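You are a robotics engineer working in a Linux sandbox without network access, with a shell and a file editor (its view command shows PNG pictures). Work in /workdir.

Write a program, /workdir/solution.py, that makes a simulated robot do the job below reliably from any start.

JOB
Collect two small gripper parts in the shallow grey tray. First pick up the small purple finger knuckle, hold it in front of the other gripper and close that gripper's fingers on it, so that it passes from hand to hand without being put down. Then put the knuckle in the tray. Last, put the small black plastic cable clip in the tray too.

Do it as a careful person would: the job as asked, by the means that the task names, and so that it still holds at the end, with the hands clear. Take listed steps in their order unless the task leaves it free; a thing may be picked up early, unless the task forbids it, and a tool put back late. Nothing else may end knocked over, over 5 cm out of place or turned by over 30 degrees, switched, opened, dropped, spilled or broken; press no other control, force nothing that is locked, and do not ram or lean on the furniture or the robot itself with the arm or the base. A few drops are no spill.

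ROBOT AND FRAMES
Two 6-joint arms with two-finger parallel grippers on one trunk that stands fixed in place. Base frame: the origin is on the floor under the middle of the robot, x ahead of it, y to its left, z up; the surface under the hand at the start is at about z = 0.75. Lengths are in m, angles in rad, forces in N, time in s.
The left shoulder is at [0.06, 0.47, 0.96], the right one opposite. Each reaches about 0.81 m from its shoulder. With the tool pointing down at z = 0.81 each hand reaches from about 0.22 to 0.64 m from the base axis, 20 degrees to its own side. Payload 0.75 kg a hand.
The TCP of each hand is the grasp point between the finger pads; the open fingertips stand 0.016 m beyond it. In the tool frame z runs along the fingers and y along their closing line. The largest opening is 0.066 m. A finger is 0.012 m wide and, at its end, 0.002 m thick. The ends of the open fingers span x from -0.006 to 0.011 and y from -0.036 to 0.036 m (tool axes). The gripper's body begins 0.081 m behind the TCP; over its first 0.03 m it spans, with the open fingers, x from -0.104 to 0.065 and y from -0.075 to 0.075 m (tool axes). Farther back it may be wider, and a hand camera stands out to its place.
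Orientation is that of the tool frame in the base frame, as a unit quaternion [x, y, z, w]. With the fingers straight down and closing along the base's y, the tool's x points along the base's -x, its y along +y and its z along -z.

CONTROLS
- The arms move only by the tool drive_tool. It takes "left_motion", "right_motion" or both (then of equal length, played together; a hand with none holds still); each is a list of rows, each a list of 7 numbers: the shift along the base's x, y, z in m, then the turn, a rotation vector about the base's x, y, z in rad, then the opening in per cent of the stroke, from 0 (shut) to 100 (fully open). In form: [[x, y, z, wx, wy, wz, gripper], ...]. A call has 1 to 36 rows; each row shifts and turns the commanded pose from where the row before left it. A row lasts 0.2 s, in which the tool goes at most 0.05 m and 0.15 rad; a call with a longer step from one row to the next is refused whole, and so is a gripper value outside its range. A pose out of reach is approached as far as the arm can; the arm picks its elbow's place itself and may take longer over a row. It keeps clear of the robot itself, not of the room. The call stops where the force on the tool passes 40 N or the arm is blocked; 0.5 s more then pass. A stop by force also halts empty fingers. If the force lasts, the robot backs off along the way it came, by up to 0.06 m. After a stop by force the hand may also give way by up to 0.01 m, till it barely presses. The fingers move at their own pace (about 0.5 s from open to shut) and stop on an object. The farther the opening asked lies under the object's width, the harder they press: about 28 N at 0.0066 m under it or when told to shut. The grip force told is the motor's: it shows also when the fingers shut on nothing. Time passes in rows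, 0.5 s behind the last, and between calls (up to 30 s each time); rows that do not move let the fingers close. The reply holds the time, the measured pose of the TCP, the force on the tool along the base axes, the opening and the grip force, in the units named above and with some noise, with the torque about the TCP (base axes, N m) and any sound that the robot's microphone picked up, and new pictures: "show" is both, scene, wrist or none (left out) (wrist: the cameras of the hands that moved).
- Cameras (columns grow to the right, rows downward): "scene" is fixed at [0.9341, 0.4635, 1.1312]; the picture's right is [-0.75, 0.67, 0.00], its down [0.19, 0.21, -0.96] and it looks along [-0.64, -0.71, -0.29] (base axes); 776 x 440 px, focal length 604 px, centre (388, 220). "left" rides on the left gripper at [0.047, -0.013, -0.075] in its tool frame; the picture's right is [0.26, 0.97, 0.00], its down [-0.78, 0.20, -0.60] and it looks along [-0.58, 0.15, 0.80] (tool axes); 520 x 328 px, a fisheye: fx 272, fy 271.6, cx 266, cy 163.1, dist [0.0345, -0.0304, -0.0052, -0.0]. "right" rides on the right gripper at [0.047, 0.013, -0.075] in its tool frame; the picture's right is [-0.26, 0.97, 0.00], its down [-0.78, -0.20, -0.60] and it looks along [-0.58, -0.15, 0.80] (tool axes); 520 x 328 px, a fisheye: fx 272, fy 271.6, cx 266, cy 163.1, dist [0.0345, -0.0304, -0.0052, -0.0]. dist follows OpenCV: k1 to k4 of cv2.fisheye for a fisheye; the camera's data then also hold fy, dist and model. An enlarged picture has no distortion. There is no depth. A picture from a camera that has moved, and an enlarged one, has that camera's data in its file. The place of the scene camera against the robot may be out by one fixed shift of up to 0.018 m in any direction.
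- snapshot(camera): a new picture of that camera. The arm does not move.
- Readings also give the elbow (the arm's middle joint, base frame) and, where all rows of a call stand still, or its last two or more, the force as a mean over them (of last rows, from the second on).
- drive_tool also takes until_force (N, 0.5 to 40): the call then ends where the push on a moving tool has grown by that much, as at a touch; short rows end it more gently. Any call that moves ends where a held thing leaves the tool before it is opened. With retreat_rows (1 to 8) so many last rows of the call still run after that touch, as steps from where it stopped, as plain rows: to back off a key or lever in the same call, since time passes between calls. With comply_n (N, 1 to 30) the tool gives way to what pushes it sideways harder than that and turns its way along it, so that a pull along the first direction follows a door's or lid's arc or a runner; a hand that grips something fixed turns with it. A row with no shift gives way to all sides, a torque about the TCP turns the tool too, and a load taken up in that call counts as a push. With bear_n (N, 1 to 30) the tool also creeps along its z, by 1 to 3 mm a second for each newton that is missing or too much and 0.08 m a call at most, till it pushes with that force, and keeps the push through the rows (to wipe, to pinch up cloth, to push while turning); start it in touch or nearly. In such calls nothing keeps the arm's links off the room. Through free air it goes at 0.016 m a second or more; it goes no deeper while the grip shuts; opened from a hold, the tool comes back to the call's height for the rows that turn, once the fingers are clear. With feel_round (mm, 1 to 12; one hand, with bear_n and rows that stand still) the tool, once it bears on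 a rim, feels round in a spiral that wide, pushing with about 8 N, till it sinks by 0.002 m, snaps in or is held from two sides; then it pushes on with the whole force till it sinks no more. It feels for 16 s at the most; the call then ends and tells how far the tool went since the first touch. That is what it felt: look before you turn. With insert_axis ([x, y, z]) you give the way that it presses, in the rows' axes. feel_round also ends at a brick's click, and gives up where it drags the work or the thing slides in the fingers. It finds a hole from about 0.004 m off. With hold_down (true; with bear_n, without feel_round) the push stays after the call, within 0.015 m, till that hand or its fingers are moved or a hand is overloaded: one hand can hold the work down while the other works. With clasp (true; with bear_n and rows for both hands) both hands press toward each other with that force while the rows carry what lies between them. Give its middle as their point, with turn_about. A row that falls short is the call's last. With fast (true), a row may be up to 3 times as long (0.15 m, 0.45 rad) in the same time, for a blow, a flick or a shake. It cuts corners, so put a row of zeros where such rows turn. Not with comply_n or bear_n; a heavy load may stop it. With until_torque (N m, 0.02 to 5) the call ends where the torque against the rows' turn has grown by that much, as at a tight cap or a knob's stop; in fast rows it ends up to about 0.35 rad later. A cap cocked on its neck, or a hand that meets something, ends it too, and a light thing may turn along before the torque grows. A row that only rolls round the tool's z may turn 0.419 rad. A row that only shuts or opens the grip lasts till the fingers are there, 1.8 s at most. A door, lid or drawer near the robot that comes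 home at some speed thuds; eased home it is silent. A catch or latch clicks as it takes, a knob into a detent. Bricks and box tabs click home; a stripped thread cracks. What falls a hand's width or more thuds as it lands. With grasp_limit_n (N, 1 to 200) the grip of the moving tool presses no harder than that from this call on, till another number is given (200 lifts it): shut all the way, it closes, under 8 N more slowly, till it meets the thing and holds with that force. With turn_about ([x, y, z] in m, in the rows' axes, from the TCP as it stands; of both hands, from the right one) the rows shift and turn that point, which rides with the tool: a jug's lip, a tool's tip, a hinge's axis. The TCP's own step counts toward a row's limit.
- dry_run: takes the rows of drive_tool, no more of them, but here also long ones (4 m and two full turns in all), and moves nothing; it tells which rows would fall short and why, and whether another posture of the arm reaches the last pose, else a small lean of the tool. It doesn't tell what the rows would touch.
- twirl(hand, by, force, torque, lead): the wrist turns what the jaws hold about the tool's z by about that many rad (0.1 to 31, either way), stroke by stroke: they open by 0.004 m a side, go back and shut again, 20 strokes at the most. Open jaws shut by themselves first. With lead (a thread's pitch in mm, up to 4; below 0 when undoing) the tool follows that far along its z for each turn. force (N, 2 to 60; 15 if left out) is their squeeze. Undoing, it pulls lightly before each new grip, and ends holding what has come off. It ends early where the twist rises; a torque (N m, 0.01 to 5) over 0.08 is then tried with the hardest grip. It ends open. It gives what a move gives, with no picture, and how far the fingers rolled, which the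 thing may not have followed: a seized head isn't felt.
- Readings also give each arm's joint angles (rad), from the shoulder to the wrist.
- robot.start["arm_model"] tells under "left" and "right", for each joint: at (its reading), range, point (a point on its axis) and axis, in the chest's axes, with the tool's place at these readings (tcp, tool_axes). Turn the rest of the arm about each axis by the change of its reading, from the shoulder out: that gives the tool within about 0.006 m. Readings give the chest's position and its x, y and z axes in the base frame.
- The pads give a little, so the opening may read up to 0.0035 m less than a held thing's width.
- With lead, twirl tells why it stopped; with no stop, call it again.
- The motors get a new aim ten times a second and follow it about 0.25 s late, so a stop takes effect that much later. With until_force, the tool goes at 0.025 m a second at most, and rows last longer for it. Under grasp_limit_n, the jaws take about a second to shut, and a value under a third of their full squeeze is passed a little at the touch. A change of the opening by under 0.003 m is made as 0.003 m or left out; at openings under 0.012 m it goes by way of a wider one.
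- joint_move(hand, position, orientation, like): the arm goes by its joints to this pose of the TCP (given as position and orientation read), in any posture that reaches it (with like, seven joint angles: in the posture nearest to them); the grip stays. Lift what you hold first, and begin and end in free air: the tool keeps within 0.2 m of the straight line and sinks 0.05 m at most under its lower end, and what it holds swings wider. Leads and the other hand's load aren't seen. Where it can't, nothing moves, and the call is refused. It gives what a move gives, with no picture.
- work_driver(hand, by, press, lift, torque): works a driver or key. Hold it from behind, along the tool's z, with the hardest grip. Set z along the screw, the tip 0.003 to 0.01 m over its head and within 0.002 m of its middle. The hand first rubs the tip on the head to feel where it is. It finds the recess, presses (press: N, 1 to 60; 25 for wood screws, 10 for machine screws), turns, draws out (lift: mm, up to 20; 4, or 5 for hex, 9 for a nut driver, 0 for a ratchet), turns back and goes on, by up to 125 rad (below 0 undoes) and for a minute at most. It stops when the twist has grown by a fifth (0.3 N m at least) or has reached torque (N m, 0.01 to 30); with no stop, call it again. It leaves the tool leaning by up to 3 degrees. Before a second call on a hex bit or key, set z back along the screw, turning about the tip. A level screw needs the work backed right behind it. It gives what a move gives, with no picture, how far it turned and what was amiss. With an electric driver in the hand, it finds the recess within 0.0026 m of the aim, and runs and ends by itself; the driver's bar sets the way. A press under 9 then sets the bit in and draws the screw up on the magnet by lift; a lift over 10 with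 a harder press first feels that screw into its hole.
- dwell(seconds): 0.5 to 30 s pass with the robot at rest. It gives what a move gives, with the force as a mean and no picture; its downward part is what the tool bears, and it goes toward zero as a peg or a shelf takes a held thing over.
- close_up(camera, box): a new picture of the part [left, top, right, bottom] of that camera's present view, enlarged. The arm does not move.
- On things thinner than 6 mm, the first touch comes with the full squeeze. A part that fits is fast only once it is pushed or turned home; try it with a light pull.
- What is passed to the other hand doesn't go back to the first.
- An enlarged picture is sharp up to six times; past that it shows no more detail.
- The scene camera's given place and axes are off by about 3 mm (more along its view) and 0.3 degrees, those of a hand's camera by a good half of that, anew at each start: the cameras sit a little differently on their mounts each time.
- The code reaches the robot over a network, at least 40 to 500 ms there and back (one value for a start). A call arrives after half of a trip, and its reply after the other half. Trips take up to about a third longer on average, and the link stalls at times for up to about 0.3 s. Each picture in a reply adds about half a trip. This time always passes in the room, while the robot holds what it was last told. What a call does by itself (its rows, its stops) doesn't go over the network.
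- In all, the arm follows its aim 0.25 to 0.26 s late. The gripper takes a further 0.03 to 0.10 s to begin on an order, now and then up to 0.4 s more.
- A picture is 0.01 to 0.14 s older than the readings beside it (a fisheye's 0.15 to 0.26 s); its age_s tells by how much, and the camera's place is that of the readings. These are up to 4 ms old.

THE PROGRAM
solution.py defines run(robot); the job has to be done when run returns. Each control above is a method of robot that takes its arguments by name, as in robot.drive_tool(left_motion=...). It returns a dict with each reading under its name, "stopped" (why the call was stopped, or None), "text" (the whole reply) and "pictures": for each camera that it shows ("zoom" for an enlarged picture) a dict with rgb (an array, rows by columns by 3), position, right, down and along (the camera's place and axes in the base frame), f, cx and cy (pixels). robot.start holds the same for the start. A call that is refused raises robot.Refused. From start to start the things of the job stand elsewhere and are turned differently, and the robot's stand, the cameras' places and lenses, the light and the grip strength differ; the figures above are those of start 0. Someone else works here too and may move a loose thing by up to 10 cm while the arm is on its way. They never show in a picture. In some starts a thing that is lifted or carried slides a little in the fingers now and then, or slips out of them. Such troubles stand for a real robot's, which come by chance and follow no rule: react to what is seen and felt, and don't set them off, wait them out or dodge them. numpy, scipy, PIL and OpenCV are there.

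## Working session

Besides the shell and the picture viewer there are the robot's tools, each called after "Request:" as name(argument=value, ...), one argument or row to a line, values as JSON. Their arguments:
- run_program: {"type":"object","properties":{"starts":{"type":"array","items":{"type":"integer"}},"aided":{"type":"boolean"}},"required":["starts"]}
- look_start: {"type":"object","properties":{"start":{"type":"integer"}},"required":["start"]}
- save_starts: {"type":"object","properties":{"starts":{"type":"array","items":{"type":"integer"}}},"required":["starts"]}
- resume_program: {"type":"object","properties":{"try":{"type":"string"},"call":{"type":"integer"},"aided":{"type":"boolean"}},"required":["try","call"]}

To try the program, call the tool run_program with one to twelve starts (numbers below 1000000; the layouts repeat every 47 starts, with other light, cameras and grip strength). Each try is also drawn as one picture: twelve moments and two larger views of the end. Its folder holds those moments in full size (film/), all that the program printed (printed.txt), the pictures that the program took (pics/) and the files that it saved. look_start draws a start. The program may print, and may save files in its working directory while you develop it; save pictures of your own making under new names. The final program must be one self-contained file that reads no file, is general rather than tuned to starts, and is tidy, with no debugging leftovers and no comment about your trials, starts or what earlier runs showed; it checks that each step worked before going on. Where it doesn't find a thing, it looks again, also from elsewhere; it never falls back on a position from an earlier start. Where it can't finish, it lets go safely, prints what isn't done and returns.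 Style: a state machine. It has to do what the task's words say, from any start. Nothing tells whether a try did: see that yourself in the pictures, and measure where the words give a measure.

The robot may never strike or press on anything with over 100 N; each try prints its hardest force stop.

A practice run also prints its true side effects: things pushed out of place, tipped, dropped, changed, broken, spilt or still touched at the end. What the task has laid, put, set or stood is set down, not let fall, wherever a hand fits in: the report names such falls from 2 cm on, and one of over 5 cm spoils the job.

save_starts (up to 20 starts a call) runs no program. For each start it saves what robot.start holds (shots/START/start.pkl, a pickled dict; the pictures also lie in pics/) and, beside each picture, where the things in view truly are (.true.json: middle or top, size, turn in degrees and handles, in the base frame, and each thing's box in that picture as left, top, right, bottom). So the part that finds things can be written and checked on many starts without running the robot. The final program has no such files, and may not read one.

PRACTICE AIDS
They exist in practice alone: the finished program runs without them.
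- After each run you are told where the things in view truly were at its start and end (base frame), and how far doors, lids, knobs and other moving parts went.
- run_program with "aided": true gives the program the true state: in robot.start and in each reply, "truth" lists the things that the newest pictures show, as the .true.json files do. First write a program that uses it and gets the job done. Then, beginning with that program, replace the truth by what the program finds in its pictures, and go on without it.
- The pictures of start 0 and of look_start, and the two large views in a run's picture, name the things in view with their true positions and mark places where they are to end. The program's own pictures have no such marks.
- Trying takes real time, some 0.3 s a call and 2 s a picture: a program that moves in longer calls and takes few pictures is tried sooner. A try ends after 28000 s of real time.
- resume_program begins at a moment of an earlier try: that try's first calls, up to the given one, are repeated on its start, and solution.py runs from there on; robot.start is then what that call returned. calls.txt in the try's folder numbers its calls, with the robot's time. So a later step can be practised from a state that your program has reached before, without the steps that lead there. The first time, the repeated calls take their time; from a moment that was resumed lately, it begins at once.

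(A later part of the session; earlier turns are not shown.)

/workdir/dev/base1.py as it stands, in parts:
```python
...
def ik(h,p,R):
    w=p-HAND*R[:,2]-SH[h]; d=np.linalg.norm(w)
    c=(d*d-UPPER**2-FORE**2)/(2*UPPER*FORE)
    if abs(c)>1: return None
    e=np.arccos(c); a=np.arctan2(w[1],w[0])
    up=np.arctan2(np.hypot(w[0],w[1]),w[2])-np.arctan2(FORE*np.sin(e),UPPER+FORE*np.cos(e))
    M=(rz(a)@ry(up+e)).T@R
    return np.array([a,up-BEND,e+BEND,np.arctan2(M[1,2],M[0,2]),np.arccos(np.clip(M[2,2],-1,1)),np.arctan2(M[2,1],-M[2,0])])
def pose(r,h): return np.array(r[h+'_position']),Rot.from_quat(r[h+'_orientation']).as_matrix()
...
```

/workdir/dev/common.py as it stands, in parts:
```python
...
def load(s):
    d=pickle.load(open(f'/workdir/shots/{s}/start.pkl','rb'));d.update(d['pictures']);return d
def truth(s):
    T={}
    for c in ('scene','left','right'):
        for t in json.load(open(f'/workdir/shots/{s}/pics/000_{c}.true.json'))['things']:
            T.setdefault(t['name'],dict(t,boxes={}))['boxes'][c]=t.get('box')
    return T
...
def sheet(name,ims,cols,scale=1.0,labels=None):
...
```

```bash
cd /workdir/dev; cat > t1.py <<'E'
from common import *
np.set_printoptions(precision=3,suppress=True,linewidth=200)
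L=np.array([.06,.47]);Rr=np.array([.06,-.47])
for s in range(47):
    T=truth(s)
    if s+47<60:
        for k,v in truth(s+47).items(): T.setdefault(k,v)
    g=lambda n:np.array(T[n]['centre']) if n in T else np.full(3,np.nan)
    k,c,t=g('small purple finger knuckle'),g('black cable clip'),g('parts tray')
    m=g('large stepper motor'); head=g('camera head')
    if np.isnan(head[0]): head=m+[.348,-.135,.259]
    d=k[:2]-L; rel=(T['small purple finger knuckle']['yaw']-np.degrees(np.arctan2(d[1],d[0]))+90)%180-90
    print(s,'K',k[:2],'dL %.2f rel %3d dR %.2f'%(np.linalg.norm(d),rel,np.linalg.norm(k[:2]-Rr)),'T',t[:2],'%4d dR %.2f dL %.2f'%(T['parts tray']['yaw'],np.linalg.norm(t[:2]-Rr),np.linalg.norm(t[:2]-L)),'t-head',(t-head)[:2],'c-m %.3f'%np.linalg.norm((c-m)[:2]))
d=load(0); print([k for k in d]); print({k:v for k,v in d['left'].items() if k!='rgb'})
P=np.array([[load(s)[h+'_position'] for h in('left','right')] for s in range(47)]); print(P.min(0),P.max(0))
E
python t1.py
```

```text
0 K [0.421 0.026] dL 0.57 rel -70 dR 0.61 T [ 0.603 -0.077]    2 dR 0.67 dL 0.77 t-head [-0.04   0.287] c-m 0.201
1 K [0.407 0.164] dL 0.46 rel  77 dR 0.72 T [ 0.622 -0.107]    6 dR 0.67 dL 0.81 t-head [-0.021  0.307] c-m 0.182
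2 K [0.275 0.135] dL 0.40 rel -25 dR 0.64 T [ 0.611 -0.116]    5 dR 0.65 dL 0.80 t-head [-0.032  0.248] c-m 0.265
3 K [0.485 0.119] dL 0.55 rel  61 dR 0.73 T [ 0.55  -0.028]  102 dR 0.66 dL 0.70 t-head [-0.143  0.286] c-m 0.178
4 K [ 0.412 -0.055] dL 0.63 rel -80 dR 0.54 T [ 0.586 -0.235]  135 dR 0.58 dL 0.88 t-head [-0.107  0.129] c-m 0.102
5 K [0.527 0.081] dL 0.61 rel -69 dR 0.72 T [ 0.541 -0.077]   14 dR 0.62 dL 0.73 t-head [-0.102  0.287] c-m 0.272
6 K [0.34  0.075] dL 0.48 rel  48 dR 0.61 T [ 0.527 -0.034]  143 dR 0.64 dL 0.69 t-head [-0.116  0.33 ] c-m 0.172
7 K [0.289 0.106] dL 0.43 rel -18 dR 0.62 T [ 0.511 -0.2  ]  -70 dR 0.53 dL 0.81 t-head [-0.132  0.164] c-m 0.115
8 K [0.403 0.021] dL 0.57 rel -44 dR 0.60 T [ 0.526 -0.149]  111 dR 0.57 dL 0.77 t-head [-0.117  0.165] c-m 0.106
9 K [0.301 0.151] dL 0.40 rel  35 dR 0.67 T [0.546 0.091]  -68 dR 0.74 dL 0.62 t-head [-0.097  0.405] c-m 0.208
10 K [0.494 0.095] dL 0.57 rel  87 dR 0.71 T [ 0.577 -0.047]    1 dR 0.67 dL 0.73 t-head [-0.066  0.267] c-m 0.226
11 K [0.457 0.144] dL 0.51 rel  25 dR 0.73 T [ 0.654 -0.097] -153 dR 0.70 dL 0.82 t-head [-0.039  0.317] c-m 0.088
12 K [ 0.446 -0.121] dL 0.71 rel  22 dR 0.52 T [ 0.559 -0.262] -159 dR 0.54 dL 0.89 t-head [-0.134  0.152] c-m 0.228
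13 K [ 0.405 -0.073] dL 0.64 rel -86 dR 0.53 T [ 0.647 -0.128]   74 dR 0.68 dL 0.84 t-head [-0.046  0.286] c-m 0.095
14 K [0.504 0.126] dL 0.56 rel -37 dR 0.74 T [ 0.62  -0.049]  -52 dR 0.70 dL 0.76 t-head [-0.073  0.315] c-m 0.114
15 K [0.263 0.029] dL 0.49 rel  -7 dR 0.54 T [ 0.528 -0.184]  -67 dR 0.55 dL 0.80 t-head [-0.115  0.23 ] c-m 0.236
16 K [0.347 0.132] dL 0.44 rel  -6 dR 0.67 T [ 0.571 -0.06 ] -127 dR 0.66 dL 0.74 t-head [-0.072  0.304] c-m 0.152
17 K [0.348 0.109] dL 0.46 rel -55 dR 0.65 T [ 0.606 -0.057]  -69 dR 0.68 dL 0.76 t-head [-0.037  0.257] c-m 0.195
18 K [0.331 0.114] dL 0.45 rel  52 dR 0.64 T [ 0.505 -0.165] -165 dR 0.54 dL 0.78 t-head [-0.138  0.199] c-m 0.233
19 K [0.555 0.078] dL 0.63 rel  49 dR 0.74 T [ 0.621 -0.04 ]   -3 dR 0.71 dL 0.76 t-head [-0.072  0.274] c-m 0.150
20 K [0.491 0.144] dL 0.54 rel  -8 dR 0.75 T [ 0.564 -0.149] -157 dR 0.60 dL 0.80 t-head [-0.079  0.165] c-m 0.116
21 K [0.502 0.014] dL 0.64 rel   0 dR 0.66 T [ 0.591 -0.062]  -81 dR 0.67 dL 0.75 t-head [-0.052  0.302] c-m 0.171
22 K [ 0.452 -0.104] dL 0.70 rel -52 dR 0.54 T [ 0.577 -0.12 ]  120 dR 0.62 dL 0.78 t-head [-0.116  0.294] c-m 0.167
23 K [0.41  0.126] dL 0.49 rel  55 dR 0.69 T [ 0.623 -0.108]  -86 dR 0.67 dL 0.81 t-head [-0.02   0.256] c-m 0.198
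24 K [0.288 0.01 ] dL 0.51 rel  88 dR 0.53 T [ 0.512 -0.04 ] -129 dR 0.62 dL 0.68 t-head [-0.131  0.374] c-m 0.131
25 K [ 0.289 -0.01 ] dL 0.53 rel -18 dR 0.51 T [ 0.62  -0.203]   80 dR 0.62 dL 0.88 t-head [-0.023  0.211] c-m 0.224
26 K [0.341 0.158] dL 0.42 rel  35 dR 0.69 T [ 0.6   -0.035] -132 dR 0.69 dL 0.74 t-head [-0.043  0.279] c-m 0.128
27 K [0.358 0.129] dL 0.45 rel -60 dR 0.67 T [ 0.508 -0.176] -125 dR 0.54 dL 0.79 t-head [-0.135  0.138] c-m 0.193
28 K [0.273 0.046] dL 0.47 rel -80 dR 0.56 T [ 0.512 -0.286]   54 dR 0.49 dL 0.88 t-head [-0.131  0.128] c-m 0.252
29 K [0.404 0.214] dL 0.43 rel  24 dR 0.77 T [ 0.539 -0.159]   33 dR 0.57 dL 0.79 t-head [-0.104  0.155] c-m 0.097
30 K [0.297 0.048] dL 0.48 rel  59 dR 0.57 T [ 0.603 -0.129]   32 dR 0.64 dL 0.81 t-head [-0.09   0.235] c-m 0.231
31 K [0.339 0.112] dL 0.45 rel -72 dR 0.65 T [ 0.513 -0.059]   17 dR 0.61 dL 0.70 t-head [-0.13   0.305] c-m 0.101
32 K [ 0.276 -0.002] dL 0.52 rel  77 dR 0.52 T [ 0.51  -0.179]   82 dR 0.54 dL 0.79 t-head [-0.133  0.235] c-m 0.177
33 K [ 0.308 -0.047] dL 0.57 rel  67 dR 0.49 T [ 0.54  -0.106]   82 dR 0.60 dL 0.75 t-head [-0.103  0.308] c-m 0.211
34 K [0.325 0.09 ] dL 0.46 rel  47 dR 0.62 T [0.511 0.075]  -52 dR 0.71 dL 0.60 t-head [-0.132  0.389] c-m 0.194
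35 K [0.519 0.025] dL 0.64 rel -10 dR 0.68 T [ 0.613 -0.108]  152 dR 0.66 dL 0.80 t-head [-0.03   0.306] c-m 0.200
36 K [0.286 0.059] dL 0.47 rel  31 dR 0.58 T [ 0.604 -0.177]  180 dR 0.62 dL 0.85 t-head [-0.039  0.187] c-m 0.249
37 K [0.543 0.032] dL 0.65 rel -30 dR 0.70 T [ 0.56  -0.098]   10 dR 0.62 dL 0.76 t-head [-0.133  0.316] c-m 0.116
38 K [0.509 0.057] dL 0.61 rel  83 dR 0.69 T [ 0.543 -0.205]  150 dR 0.55 dL 0.83 t-head [-0.15   0.209] c-m 0.173
39 K [ 0.31  -0.036] dL 0.56 rel -57 dR 0.50 T [ 0.631 -0.097] -120 dR 0.68 dL 0.80 t-head [-0.062  0.317] c-m 0.168
40 K [0.299 0.051] dL 0.48 rel -60 dR 0.57 T [ 0.559 -0.088]  -11 dR 0.63 dL 0.75 t-head [-0.084  0.326] c-m 0.239
41 K [0.494 0.199] dL 0.51 rel  -7 dR 0.80 T [ 0.584 -0.037]  -88 dR 0.68 dL 0.73 t-head [-0.109  0.327] c-m 0.176
42 K [ 0.384 -0.099] dL 0.65 rel  54 dR 0.49 T [ 0.558 -0.004]   -1 dR 0.68 dL 0.69 t-head [-0.135  0.41 ] c-m 0.167
43 K [ 0.47  -0.024] dL 0.64 rel -85 dR 0.61 T [ 0.636 -0.183] -161 dR 0.64 dL 0.87 t-head [-0.057  0.131] c-m 0.245
44 K [0.467 0.157] dL 0.51 rel -45 dR 0.75 T [ 0.532 -0.156] -131 dR 0.57 dL 0.78 t-head [-0.111  0.158] c-m 0.213
45 K [0.508 0.079] dL 0.59 rel -52 dR 0.71 T [ 0.546 -0.148]  105 dR 0.58 dL 0.79 t-head [-0.097  0.216] c-m 0.163
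46 K [0.409 0.189] dL 0.45 rel -25 dR 0.75 T [0.547 0.001]  156 dR 0.68 dL 0.68 t-head [-0.096  0.315] c-m 0.145
['stopped', 'text', 'time_s', 'left_position', 'left_orientation', 'left_ft_force', 'left_wrist_torque', 'left_gripper_width', 'left_finger_force', 'left_joint angles', 'left_elbow', 'right_position', 'right_orientation', 'right_ft_force', 'right_wrist_torque', 'right_gripper_width', 'right_finger_force', 'right_joint angles', 'right_elbow', 'chest position', 'chest axes', 'pictures', 'arm_model', 'scene', 'right', 'left']
{'position': array([0.294, 0.085, 1.11 ]), 'right': array([-0.255,  0.967,  0.012]), 'down': array([0.781, 0.199, 0.592]), 'along': array([ 0.57 ,  0.16 , -0.806]), 'f': 272.0, 'cx': 266.0, 'cy': 163.1, 'fy': 271.6, 'dist': array([ 0.035, -0.03 , -0.005, -0.   ]), 'model': 'fisheye', 'age_s': 0.226}
[[ 0.262  0.034  0.955]
 [ 0.287 -0.343  0.979]] [[ 0.417  0.672  1.082]
 [ 0.444 -0.045  1.086]]
```

```bash
cd /workdir/dev; cat > t2.py <<'E'
from vis0 import *
np.set_printoptions(precision=1,suppress=True,linewidth=200)
for run in ('006_start6',):
    log=pickle.load(open(f'/workdir/runs/{run}/log.pkl','rb'))
    n=0
    for t,a,r in log:
        if t=='mv':
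            h,tag,it,q,qt,p=a; pm,Rm=pose(r,h); q1=ik(h,pm,Rm)
            print(h[0],tag,it,'d',(qt-q)*1000,'res',(qt-q1)*1000,'mm',(p-pm)*1000); n+=1
            if n>44: break
E
python t2.py
```

```text
l hover 0 d [-167.   137.7  149.     1.4 -299.4  -64.5] res [ 0.6  1.2 -3.3 -1.  -2.3  1.7] mm [ 0.9 -1.1  0.3]
l near 0 d [  0.6  49.9  21.   -1.  -75.3   1.7] res [  1.2   7.2 -13.8  -1.4   5.    2.7] mm [ 1.9 -2.1  0.1]
l near 1 d [  1.2   7.2 -13.8  -1.4   5.    2.7] res [-0.5 -1.4 -0.4 -1.8  3.1  1.1] mm [-0.6 -0.1  0.8]
l near 2 d [-0.5 -1.4 -0.4 -1.8  3.1  1.1] res [-1.9 -0.6 -0.4  6.5  1.6 -6.5] mm [0.1 0.2 0.4]
l up 0 d [ -1.9 -49.3 -24.7   6.5  74.6  -6.5] res [ -0.1 -13.6   9.3  -3.8  -3.2   0.3] mm [-1.1  0.3  4.1]
l hover 0 d [ -0.1  43.7  36.7  -3.8 -87.9   0.3] res [ 0.9 10.7 -7.3  2.1  5.4 -1.5] mm [ 0.6  0.5 -3.3]
l near 0 d [  0.9  66.3   4.9   2.1 -62.4  -1.5] res [ 0.4  4.6 -5.4 -6.4 -2.7  8.8] mm [ 0.3 -1.9 -0.9]
l near 1 d [ 0.4  4.6 -5.4 -6.4 -2.7  8.8] res [ 0.4 -1.7 -0.8  8.   7.5 -5.5] mm [0.7 1.6 1. ]
l near 2 d [ 0.4 -1.7 -0.8  8.   7.5 -5.5] res [ 0.4 -2.2  1.9 -1.1 -4.1 -0.3] mm [ 0.3 -0.4  0.6]
l fine 0 d [ 5.4  2.7 -7.7 -1.1  0.6  4.8] res [-1.3  2.4  0.1  0.  -2.5 -2.6] mm [-0.5 -0.4 -1.2]
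l fine 1 d [-1.3  2.4  0.1  0.  -2.5 -2.6] res [-0.9  2.2 -1.5 -1.5 -2.3  2.7] mm [-0.2 -0.9 -0.7]
l fine 2 d [-0.9  2.2 -1.5 -1.5 -2.3  2.7] res [-1.1 -1.7  6.9 -0.8  0.4 -2. ] mm [-1.9  1.5 -0.9]
l fine 3 d [-1.1 -1.7  6.9 -0.8  0.4 -2. ] res [-1.  -1.3 -4.4  0.4  2.9 -2.5] mm [ 0.4 -1.3  1.7]
l fine 0 d [ 2.6 -8.1  9.   0.4 -3.7  1.1] res [-0.7 -6.9  0.9 -0.8 -1.2 -3.5] mm [ 0.3 -1.2  3.1]
l fine 1 d [-0.7 -6.9  0.9 -0.8 -1.2 -3.5] res [ 2.5 -0.5 -0.2 -1.9  2.   8.3] mm [0.6 0.7 0.3]
l fine 2 d [ 2.5 -0.5 -0.2 -1.9  2.   8.3] res [ 2.1 -0.6  1.6 -1.1 -5.4  7.4] mm [ 1.   0.  -0.1]
l fine 3 d [ 2.1 -0.6  1.6 -1.1 -5.4  7.4] res [-1.6  1.1 -1.7  1.5  2.2 -9.8] mm [-0.4 -0.3 -0.1]
l fine 0 d [-1.6 -4.7 -2.5  1.5  8.8 -9.8] res [-1.5 -2.1  0.8  1.9  0.  -1.9] mm [-0.3 -0.3  0.8]
l fine 1 d [-1.5 -2.1  0.8  1.9  0.  -1.9] res [-1.2  0.7 -5.4  1.5  6.3 -1.4] mm [ 0.1 -0.7  1. ]
l fine 2 d [-1.2  0.7 -5.4  1.5  6.3 -1.4] res [ 6.3  1.  -0.7 -8.3 -2.5 11.7] mm [ 1.7  0.5 -0.3]
l fine 3 d [ 6.3  1.  -0.7 -8.3 -2.5 11.7] res [-1.3  1.   0.9  2.2 -5.9 -1.8] mm [ 0.2 -0.7 -0.7]
l fine 0 d [-7.1  2.3 -1.6  2.2 -4.7 -7.6] res [-1.8  2.2  0.2  3.8  8.  -5.3] mm [-1.4  1.5 -1.1]
l fine 1 d [-1.8  2.2  0.2  3.8  8.  -5.3] res [ 0.8  3.3 -0.3  1.9 -4.2 -3.5] mm [ 0.8  0.1 -1.5]
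l fine 2 d [ 0.8  3.3 -0.3  1.9 -4.2 -3.5] res [ 0.6 -1.6  3.2 -5.7  2.2  8.5] mm [-1.3  0.7  0. ]
l fine 3 d [ 0.6 -1.6  3.2 -5.7  2.2  8.5] res [ 0.7 -0.6  1.6  1.9 -2.2  0.3] mm [ 0.5  0.4 -0.1]
l fine 0 d [ 0.7  5.2  2.3  1.9 -8.8  0.3] res [-3.4  5.4 -2.4  3.   0.2 -4.5] mm [-1.  -0.6 -2. ]
l fine 1 d [-3.4  5.4 -2.4  3.   0.2 -4.5] res [ 3.   2.4  1.8 -7.2 -2.   7.8] mm [-0.2  0.7 -1.6]
l fine 2 d [ 3.   2.4  1.8 -7.2 -2.   7.8] res [-2.9  2.9 -6.9  7.2  1.8 -8.4] mm [ 0.8 -1.5  0.3]
l fine 3 d [-2.9  2.9 -6.9  7.2  1.8 -8.4] res [ 1.5 -1.7  6.6 -3.4 -5.2  2.2] mm [-0.5  1.  -0.8]
l up 0 d [  1.5 -57.3  -5.6  -3.4  62.6   2.2] res [  0.3 -17.1   5.4  -0.7   4.5  -4.7] mm [-0.1  0.2  6.9]
l hover 0 d [-206.  -153.4  340.1  705.2 -328.3 -731.8] res [-0.3 10.1 -5.6  0.   2.2 -7.6] mm [ 0.2 -0.2 -3.2]
l near 0 d [ -0.3  78.9   0.   63.3 -52.9 -88.2] res [  0.3  13.   -5.7 -12.1   1.2   8.1] mm [-1.1  0.6 -5.3]
l near 1 d [  0.3  13.   -5.7 -12.1   1.2   8.1] res [-0.1  1.  -4.8  8.8 -3.9  0.3] mm [ 1.4 -2.5  1.2]
l near 2 d [-0.1  1.  -4.8  8.8 -3.9  0.3] res [ 0.2 -5.3  3.8 -1.8  3.6 -8.1] mm [-0.2  1.4  1.4]
l near 3 d [ 0.2 -5.3  3.8 -1.8  3.6 -8.1] res [ 0.1 -5.1  3.7 -2.9 -5.9 13.1] mm [-0.7 -0.5  1.2]
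l up 0 d [  0.1 -73.9  -1.9 -66.1  49.2  93.6] res [ 0.3 -6.1  6.   0.3  5.4 -5.3] mm [-0.3  2.5  1.2]
l hover 0 d [ 203.7  105.3 -339.9 -705.6  374.4 -851. ] res [ 11.2 -13.1  29.7 -27.5 -44.2  31.6] mm [ 0.6  0.  -1.6]
l near 0 d [  11.2   39.6   47.1  -27.5 -114.3   31.6] res [-1.6  6.  -9.1  4.5  5.6 -1.7] mm [ 0.7 -1.  -0.6]
l near 1 d [-1.6  6.  -9.1  4.5  5.6 -1.7] res [-2.1  1.2 -2.3 -2.4  0.9  1.4] mm [-0.9 -1.2  0. ]
l near 2 d [-2.1  1.2 -2.3 -2.4  0.9  1.4] res [ 1.2  0.7 -1.3  2.4  0.9 -5. ] mm [0.9 0.4 0. ]
l up 0 d [  1.2 -52.  -18.7   2.4  70.9  -5. ] res [ -0.  -14.2   1.7  -3.5   4.    3.9] mm [-0.2 -0.8  6.4]
l hover 0 d [-142.4  433.4 -736.3  296.5  757.3 -133. ] res [ 1.2  5.6  6.6 -4.6 -2.3 -8.8] mm [-1.1  1.7 -4.6]
l near 0 d [  1.2  51.9  16.6  -8.3 -56.2 -25.8] res [ 1.1  6.9 -9.3  0.2  1.4 -0.1] mm [ 0.9 -0.5 -1.4]
l near 1 d [ 1.1  6.9 -9.3  0.2  1.4 -0.1] res [ 0.6  3.4 -1.4  1.1  1.7  0.3] mm [ 0.2  0.7 -1.2]
l near 2 d [ 0.6  3.4 -1.4  1.1  1.7  0.3] res [-1.  -5.8  2.9 -0.8  0.5 -3.8] mm [-0.5 -0.5  2.3]
```

```bash
mkdir -p /workdir/dev/src; cd /workdir/dev/src
cat > 1_geometry.py <<'E'
"""Pass the purple knuckle from hand to hand, then put it and the black cable clip in the grey tray.

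Poses are 4x4 matrices in the base frame (m, rad). The arms' readings are some millimetres and
degrees off, so every approach is steered by the hand's own camera: the outline of the thing in
the picture is matched with a model of its shape, which tells where it lies from the fingertips.
"""
from dataclasses import dataclass, replace
from enum import Enum

import cv2
import numpy as np
from scipy.ndimage import gaussian_filter1d, map_coordinates
from scipy.spatial.transform import Rotation

MM = 0.001
DEG = np.pi / 180
TABLE_Z = 0.75
CLUTTER_Z = 0.82  # Travelling hands stay above the low things on the bench.


class Setback(Exception):
    """A step has not worked."""


# ------------------------------------------------------------------------------------------ poses


def shift(x=0.0, y=0.0, z=0.0):
    offset = np.stack(np.broadcast_arrays(x, y, z), -1)
    pose = np.tile(np.eye(4), offset.shape[:-1] + (1, 1))
    pose[..., :3, 3] = offset
    return pose


def turn(axis, angle):
    i, j = {"x": (1, 2), "y": (2, 0), "z": (0, 1)}[axis]
    pose = np.tile(np.eye(4), np.shape(angle) + (1, 1))
    pose[..., i, i] = pose[..., j, j] = np.cos(angle)
    pose[..., j, i] = np.sin(angle)
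    pose[..., i, j] = -np.sin(angle)
    return pose


def make_pose(position, axes):
    pose = shift(*position)
    pose[:3, :3] = axes
    return pose


def place_of(pose):
    return pose[..., :3, 3]


def axes_of(pose):
    return pose[..., :3, :3]


def inverse(pose):
    return np.linalg.inv(pose)


def transform(pose, points):
    return np.atleast_2d(points) @ np.swapaxes(axes_of(pose), -1, -2) + pose[..., None, :3, 3]


def turn_between(first, second):
    """The rotation vector, in the base's axes, that turns one pose's axes into the other's."""
    return Rotation.from_matrix(axes_of(second) @ np.swapaxes(axes_of(first), -1, -2)).as_rotvec()


def length(vector):
    return np.linalg.norm(vector, axis=-1)


def combinations(*choices):
    return [grid.ravel() for grid in np.meshgrid(*choices, indexing="ij")]


def excess(value, limit, scale):
    """A cost that is zero up to the limit and one at a scale's distance beyond it."""
    return (np.maximum(value - limit, 0) / scale) ** 2


DOWN = turn("y", np.pi)


# ----------------------------------------------------------------------------------------- shapes


def rounded_block(x, half_length, half_width, radius, bottom, top, bevel=0.0):
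    """The corner points of a convex block with rounded upright edges, from sizes in mm."""
    angles = np.concatenate([np.linspace(k, k + 1, 8 if radius else 1) for k in range(4)]) * np.pi / 2
    corners = np.repeat([(1, 1), (-1, 1), (-1, -1), (1, -1)], len(angles) // 4, axis=0)
    half = np.array([half_length, half_width])
    ring = corners * (half - radius) + radius * np.c_[np.cos(angles), np.sin(angles)]
    inset = ring * (1 - bevel / half)
    layers = (inset, bottom), (ring, bottom + bevel), (ring, top - bevel), (inset, top)
    points = np.vstack([np.c_[layer + [x, 0], np.full(len(layer), z)] for layer, z in layers])
    return np.unique(points, axis=0) * MM


@dataclass
class Shape:
    """A thing as it lies: the origin is on the surface under it, x along its length, z up."""

    pieces: list  # Convex sets of points.
    grips: tuple = ()  # The x of the places where it can be gripped across y.

    def __post_init__(self):
        self.points = np.vstack(self.pieces)
        self.size = np.ptp(self.points, axis=0)
        self.middle = np.array([0, 0, self.size[2] / 2])

    def tipped(self, rotation):
        points = transform(rotation, self.points)
        low, high = points.min(0), points.max(0)
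        settle = shift(0, -(low[1] + high[1]) / 2, -low[2]) @ rotation
        return Shape([transform(settle, piece) for piece in self.pieces], self.grips)


def knuckle_shapes():
    """Two round bosses, one of them forked, joined by a waist: lying flat, and on its side."""
    pieces = [rounded_block(-9, 7, 7, 7, 0, 12, 0.5), rounded_block(-4.5, 4.5, 4.8, 0, 0, 12, 0.5)]
    for prong in (0, 3.3), (8.7, 12):
        pieces += [rounded_block(9, 7, 7, 7, *prong, 0.5), rounded_block(0, 9, 4.8, 0, *prong, 0.5)]
    flat = Shape(pieces, (-9 * MM, 9 * MM))
    return [flat, flat.tipped(turn("x", 90 * DEG))]


def clip_shapes():
    """A plate with a tube across it: on the plate, on either side, and on its back."""
    tube = rounded_block(5, 4.5, 4.5, 4.5, -6, 6, 0.6)[:, [0, 2, 1]] + [0, 0, 5.1 * MM]
    flat = Shape([rounded_block(0, 13, 6, 3.6, 0, 3, 0.6), tube], (5 * MM,))
    tumbles = turn("x", 90 * DEG), turn("x", -90 * DEG), turn("y", -21 * DEG) @ turn("x", np.pi)
    return [flat] + [flat.tipped(rotation) for rotation in tumbles]


def finger_pieces(gap, height=28 * MM):
    """The ends of both fingers; the origin is midway between their tips, the axes are the tool's."""
    return [
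        np.array([(x, side * (gap / 2 + y), -back)
                  for back in (0, height)
                  for x in (-4.9 * MM - 0.34 * back, 4.9 * MM + 0.19 * back)
                  for y in (0.09 * back, 1.8 * MM + 0.48 * back)])
        for side in (1, -1)
    ]


TRAY = Shape([rounded_block(0, 75, 50, 12, 0, 20, 1)])
TRAY_INSIDE = np.array([72, 47]) * MM
TRAY_FLOOR = 3 * MM


@dataclass
class Sighting:
    shape: Shape
    pose: np.ndarray
    match: float = 0.0  # From 0 to 1: how well the shape explains the outline seen.

    @property
    def middle(self):
        return transform(self.pose, self.shape.middle)[0]

    def on_table(self):
        """The same thing, level and at the table's height."""
        x, y, _ = place_of(self.pose)
        yaw = np.arctan2(self.pose[1, 0], self.pose[0, 0])
        return replace(self, pose=shift(x, y, TABLE_Z) @ turn("z", yaw))
E
cat > ../tray_shape.py <<'E'
from vis0 import *
from scipy.optimize import least_squares
ims=[]
for run in ('006_start6','006_start31'):
    log=pickle.load(open(f'/workdir/runs/{run}/log.pkl','rb'))
    for t,a,r in log:
        if t in('scene_tray','snap_tray'):
            p=list(r['pictures'].values())[0]; print(t,p['rgb'].shape,p['f']); ims.append(cv2.resize(p['rgb'],(520,328)) if t[1]=='c' else p['rgb'])
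sheet('z.png',ims,3)
E
cd ..; python tray_shape.py
```

```text
scene_tray (440, 776, 3) 1329.8
snap_tray (328, 520, 3) 272.0
snap_tray (328, 520, 3) 272.0
snap_tray (328, 520, 3) 272.0
scene_tray (440, 776, 3) 1329.8
snap_tray (328, 520, 3) 272.0
snap_tray (328, 520, 3) 272.0
snap_tray (328, 520, 3) 272.0
```

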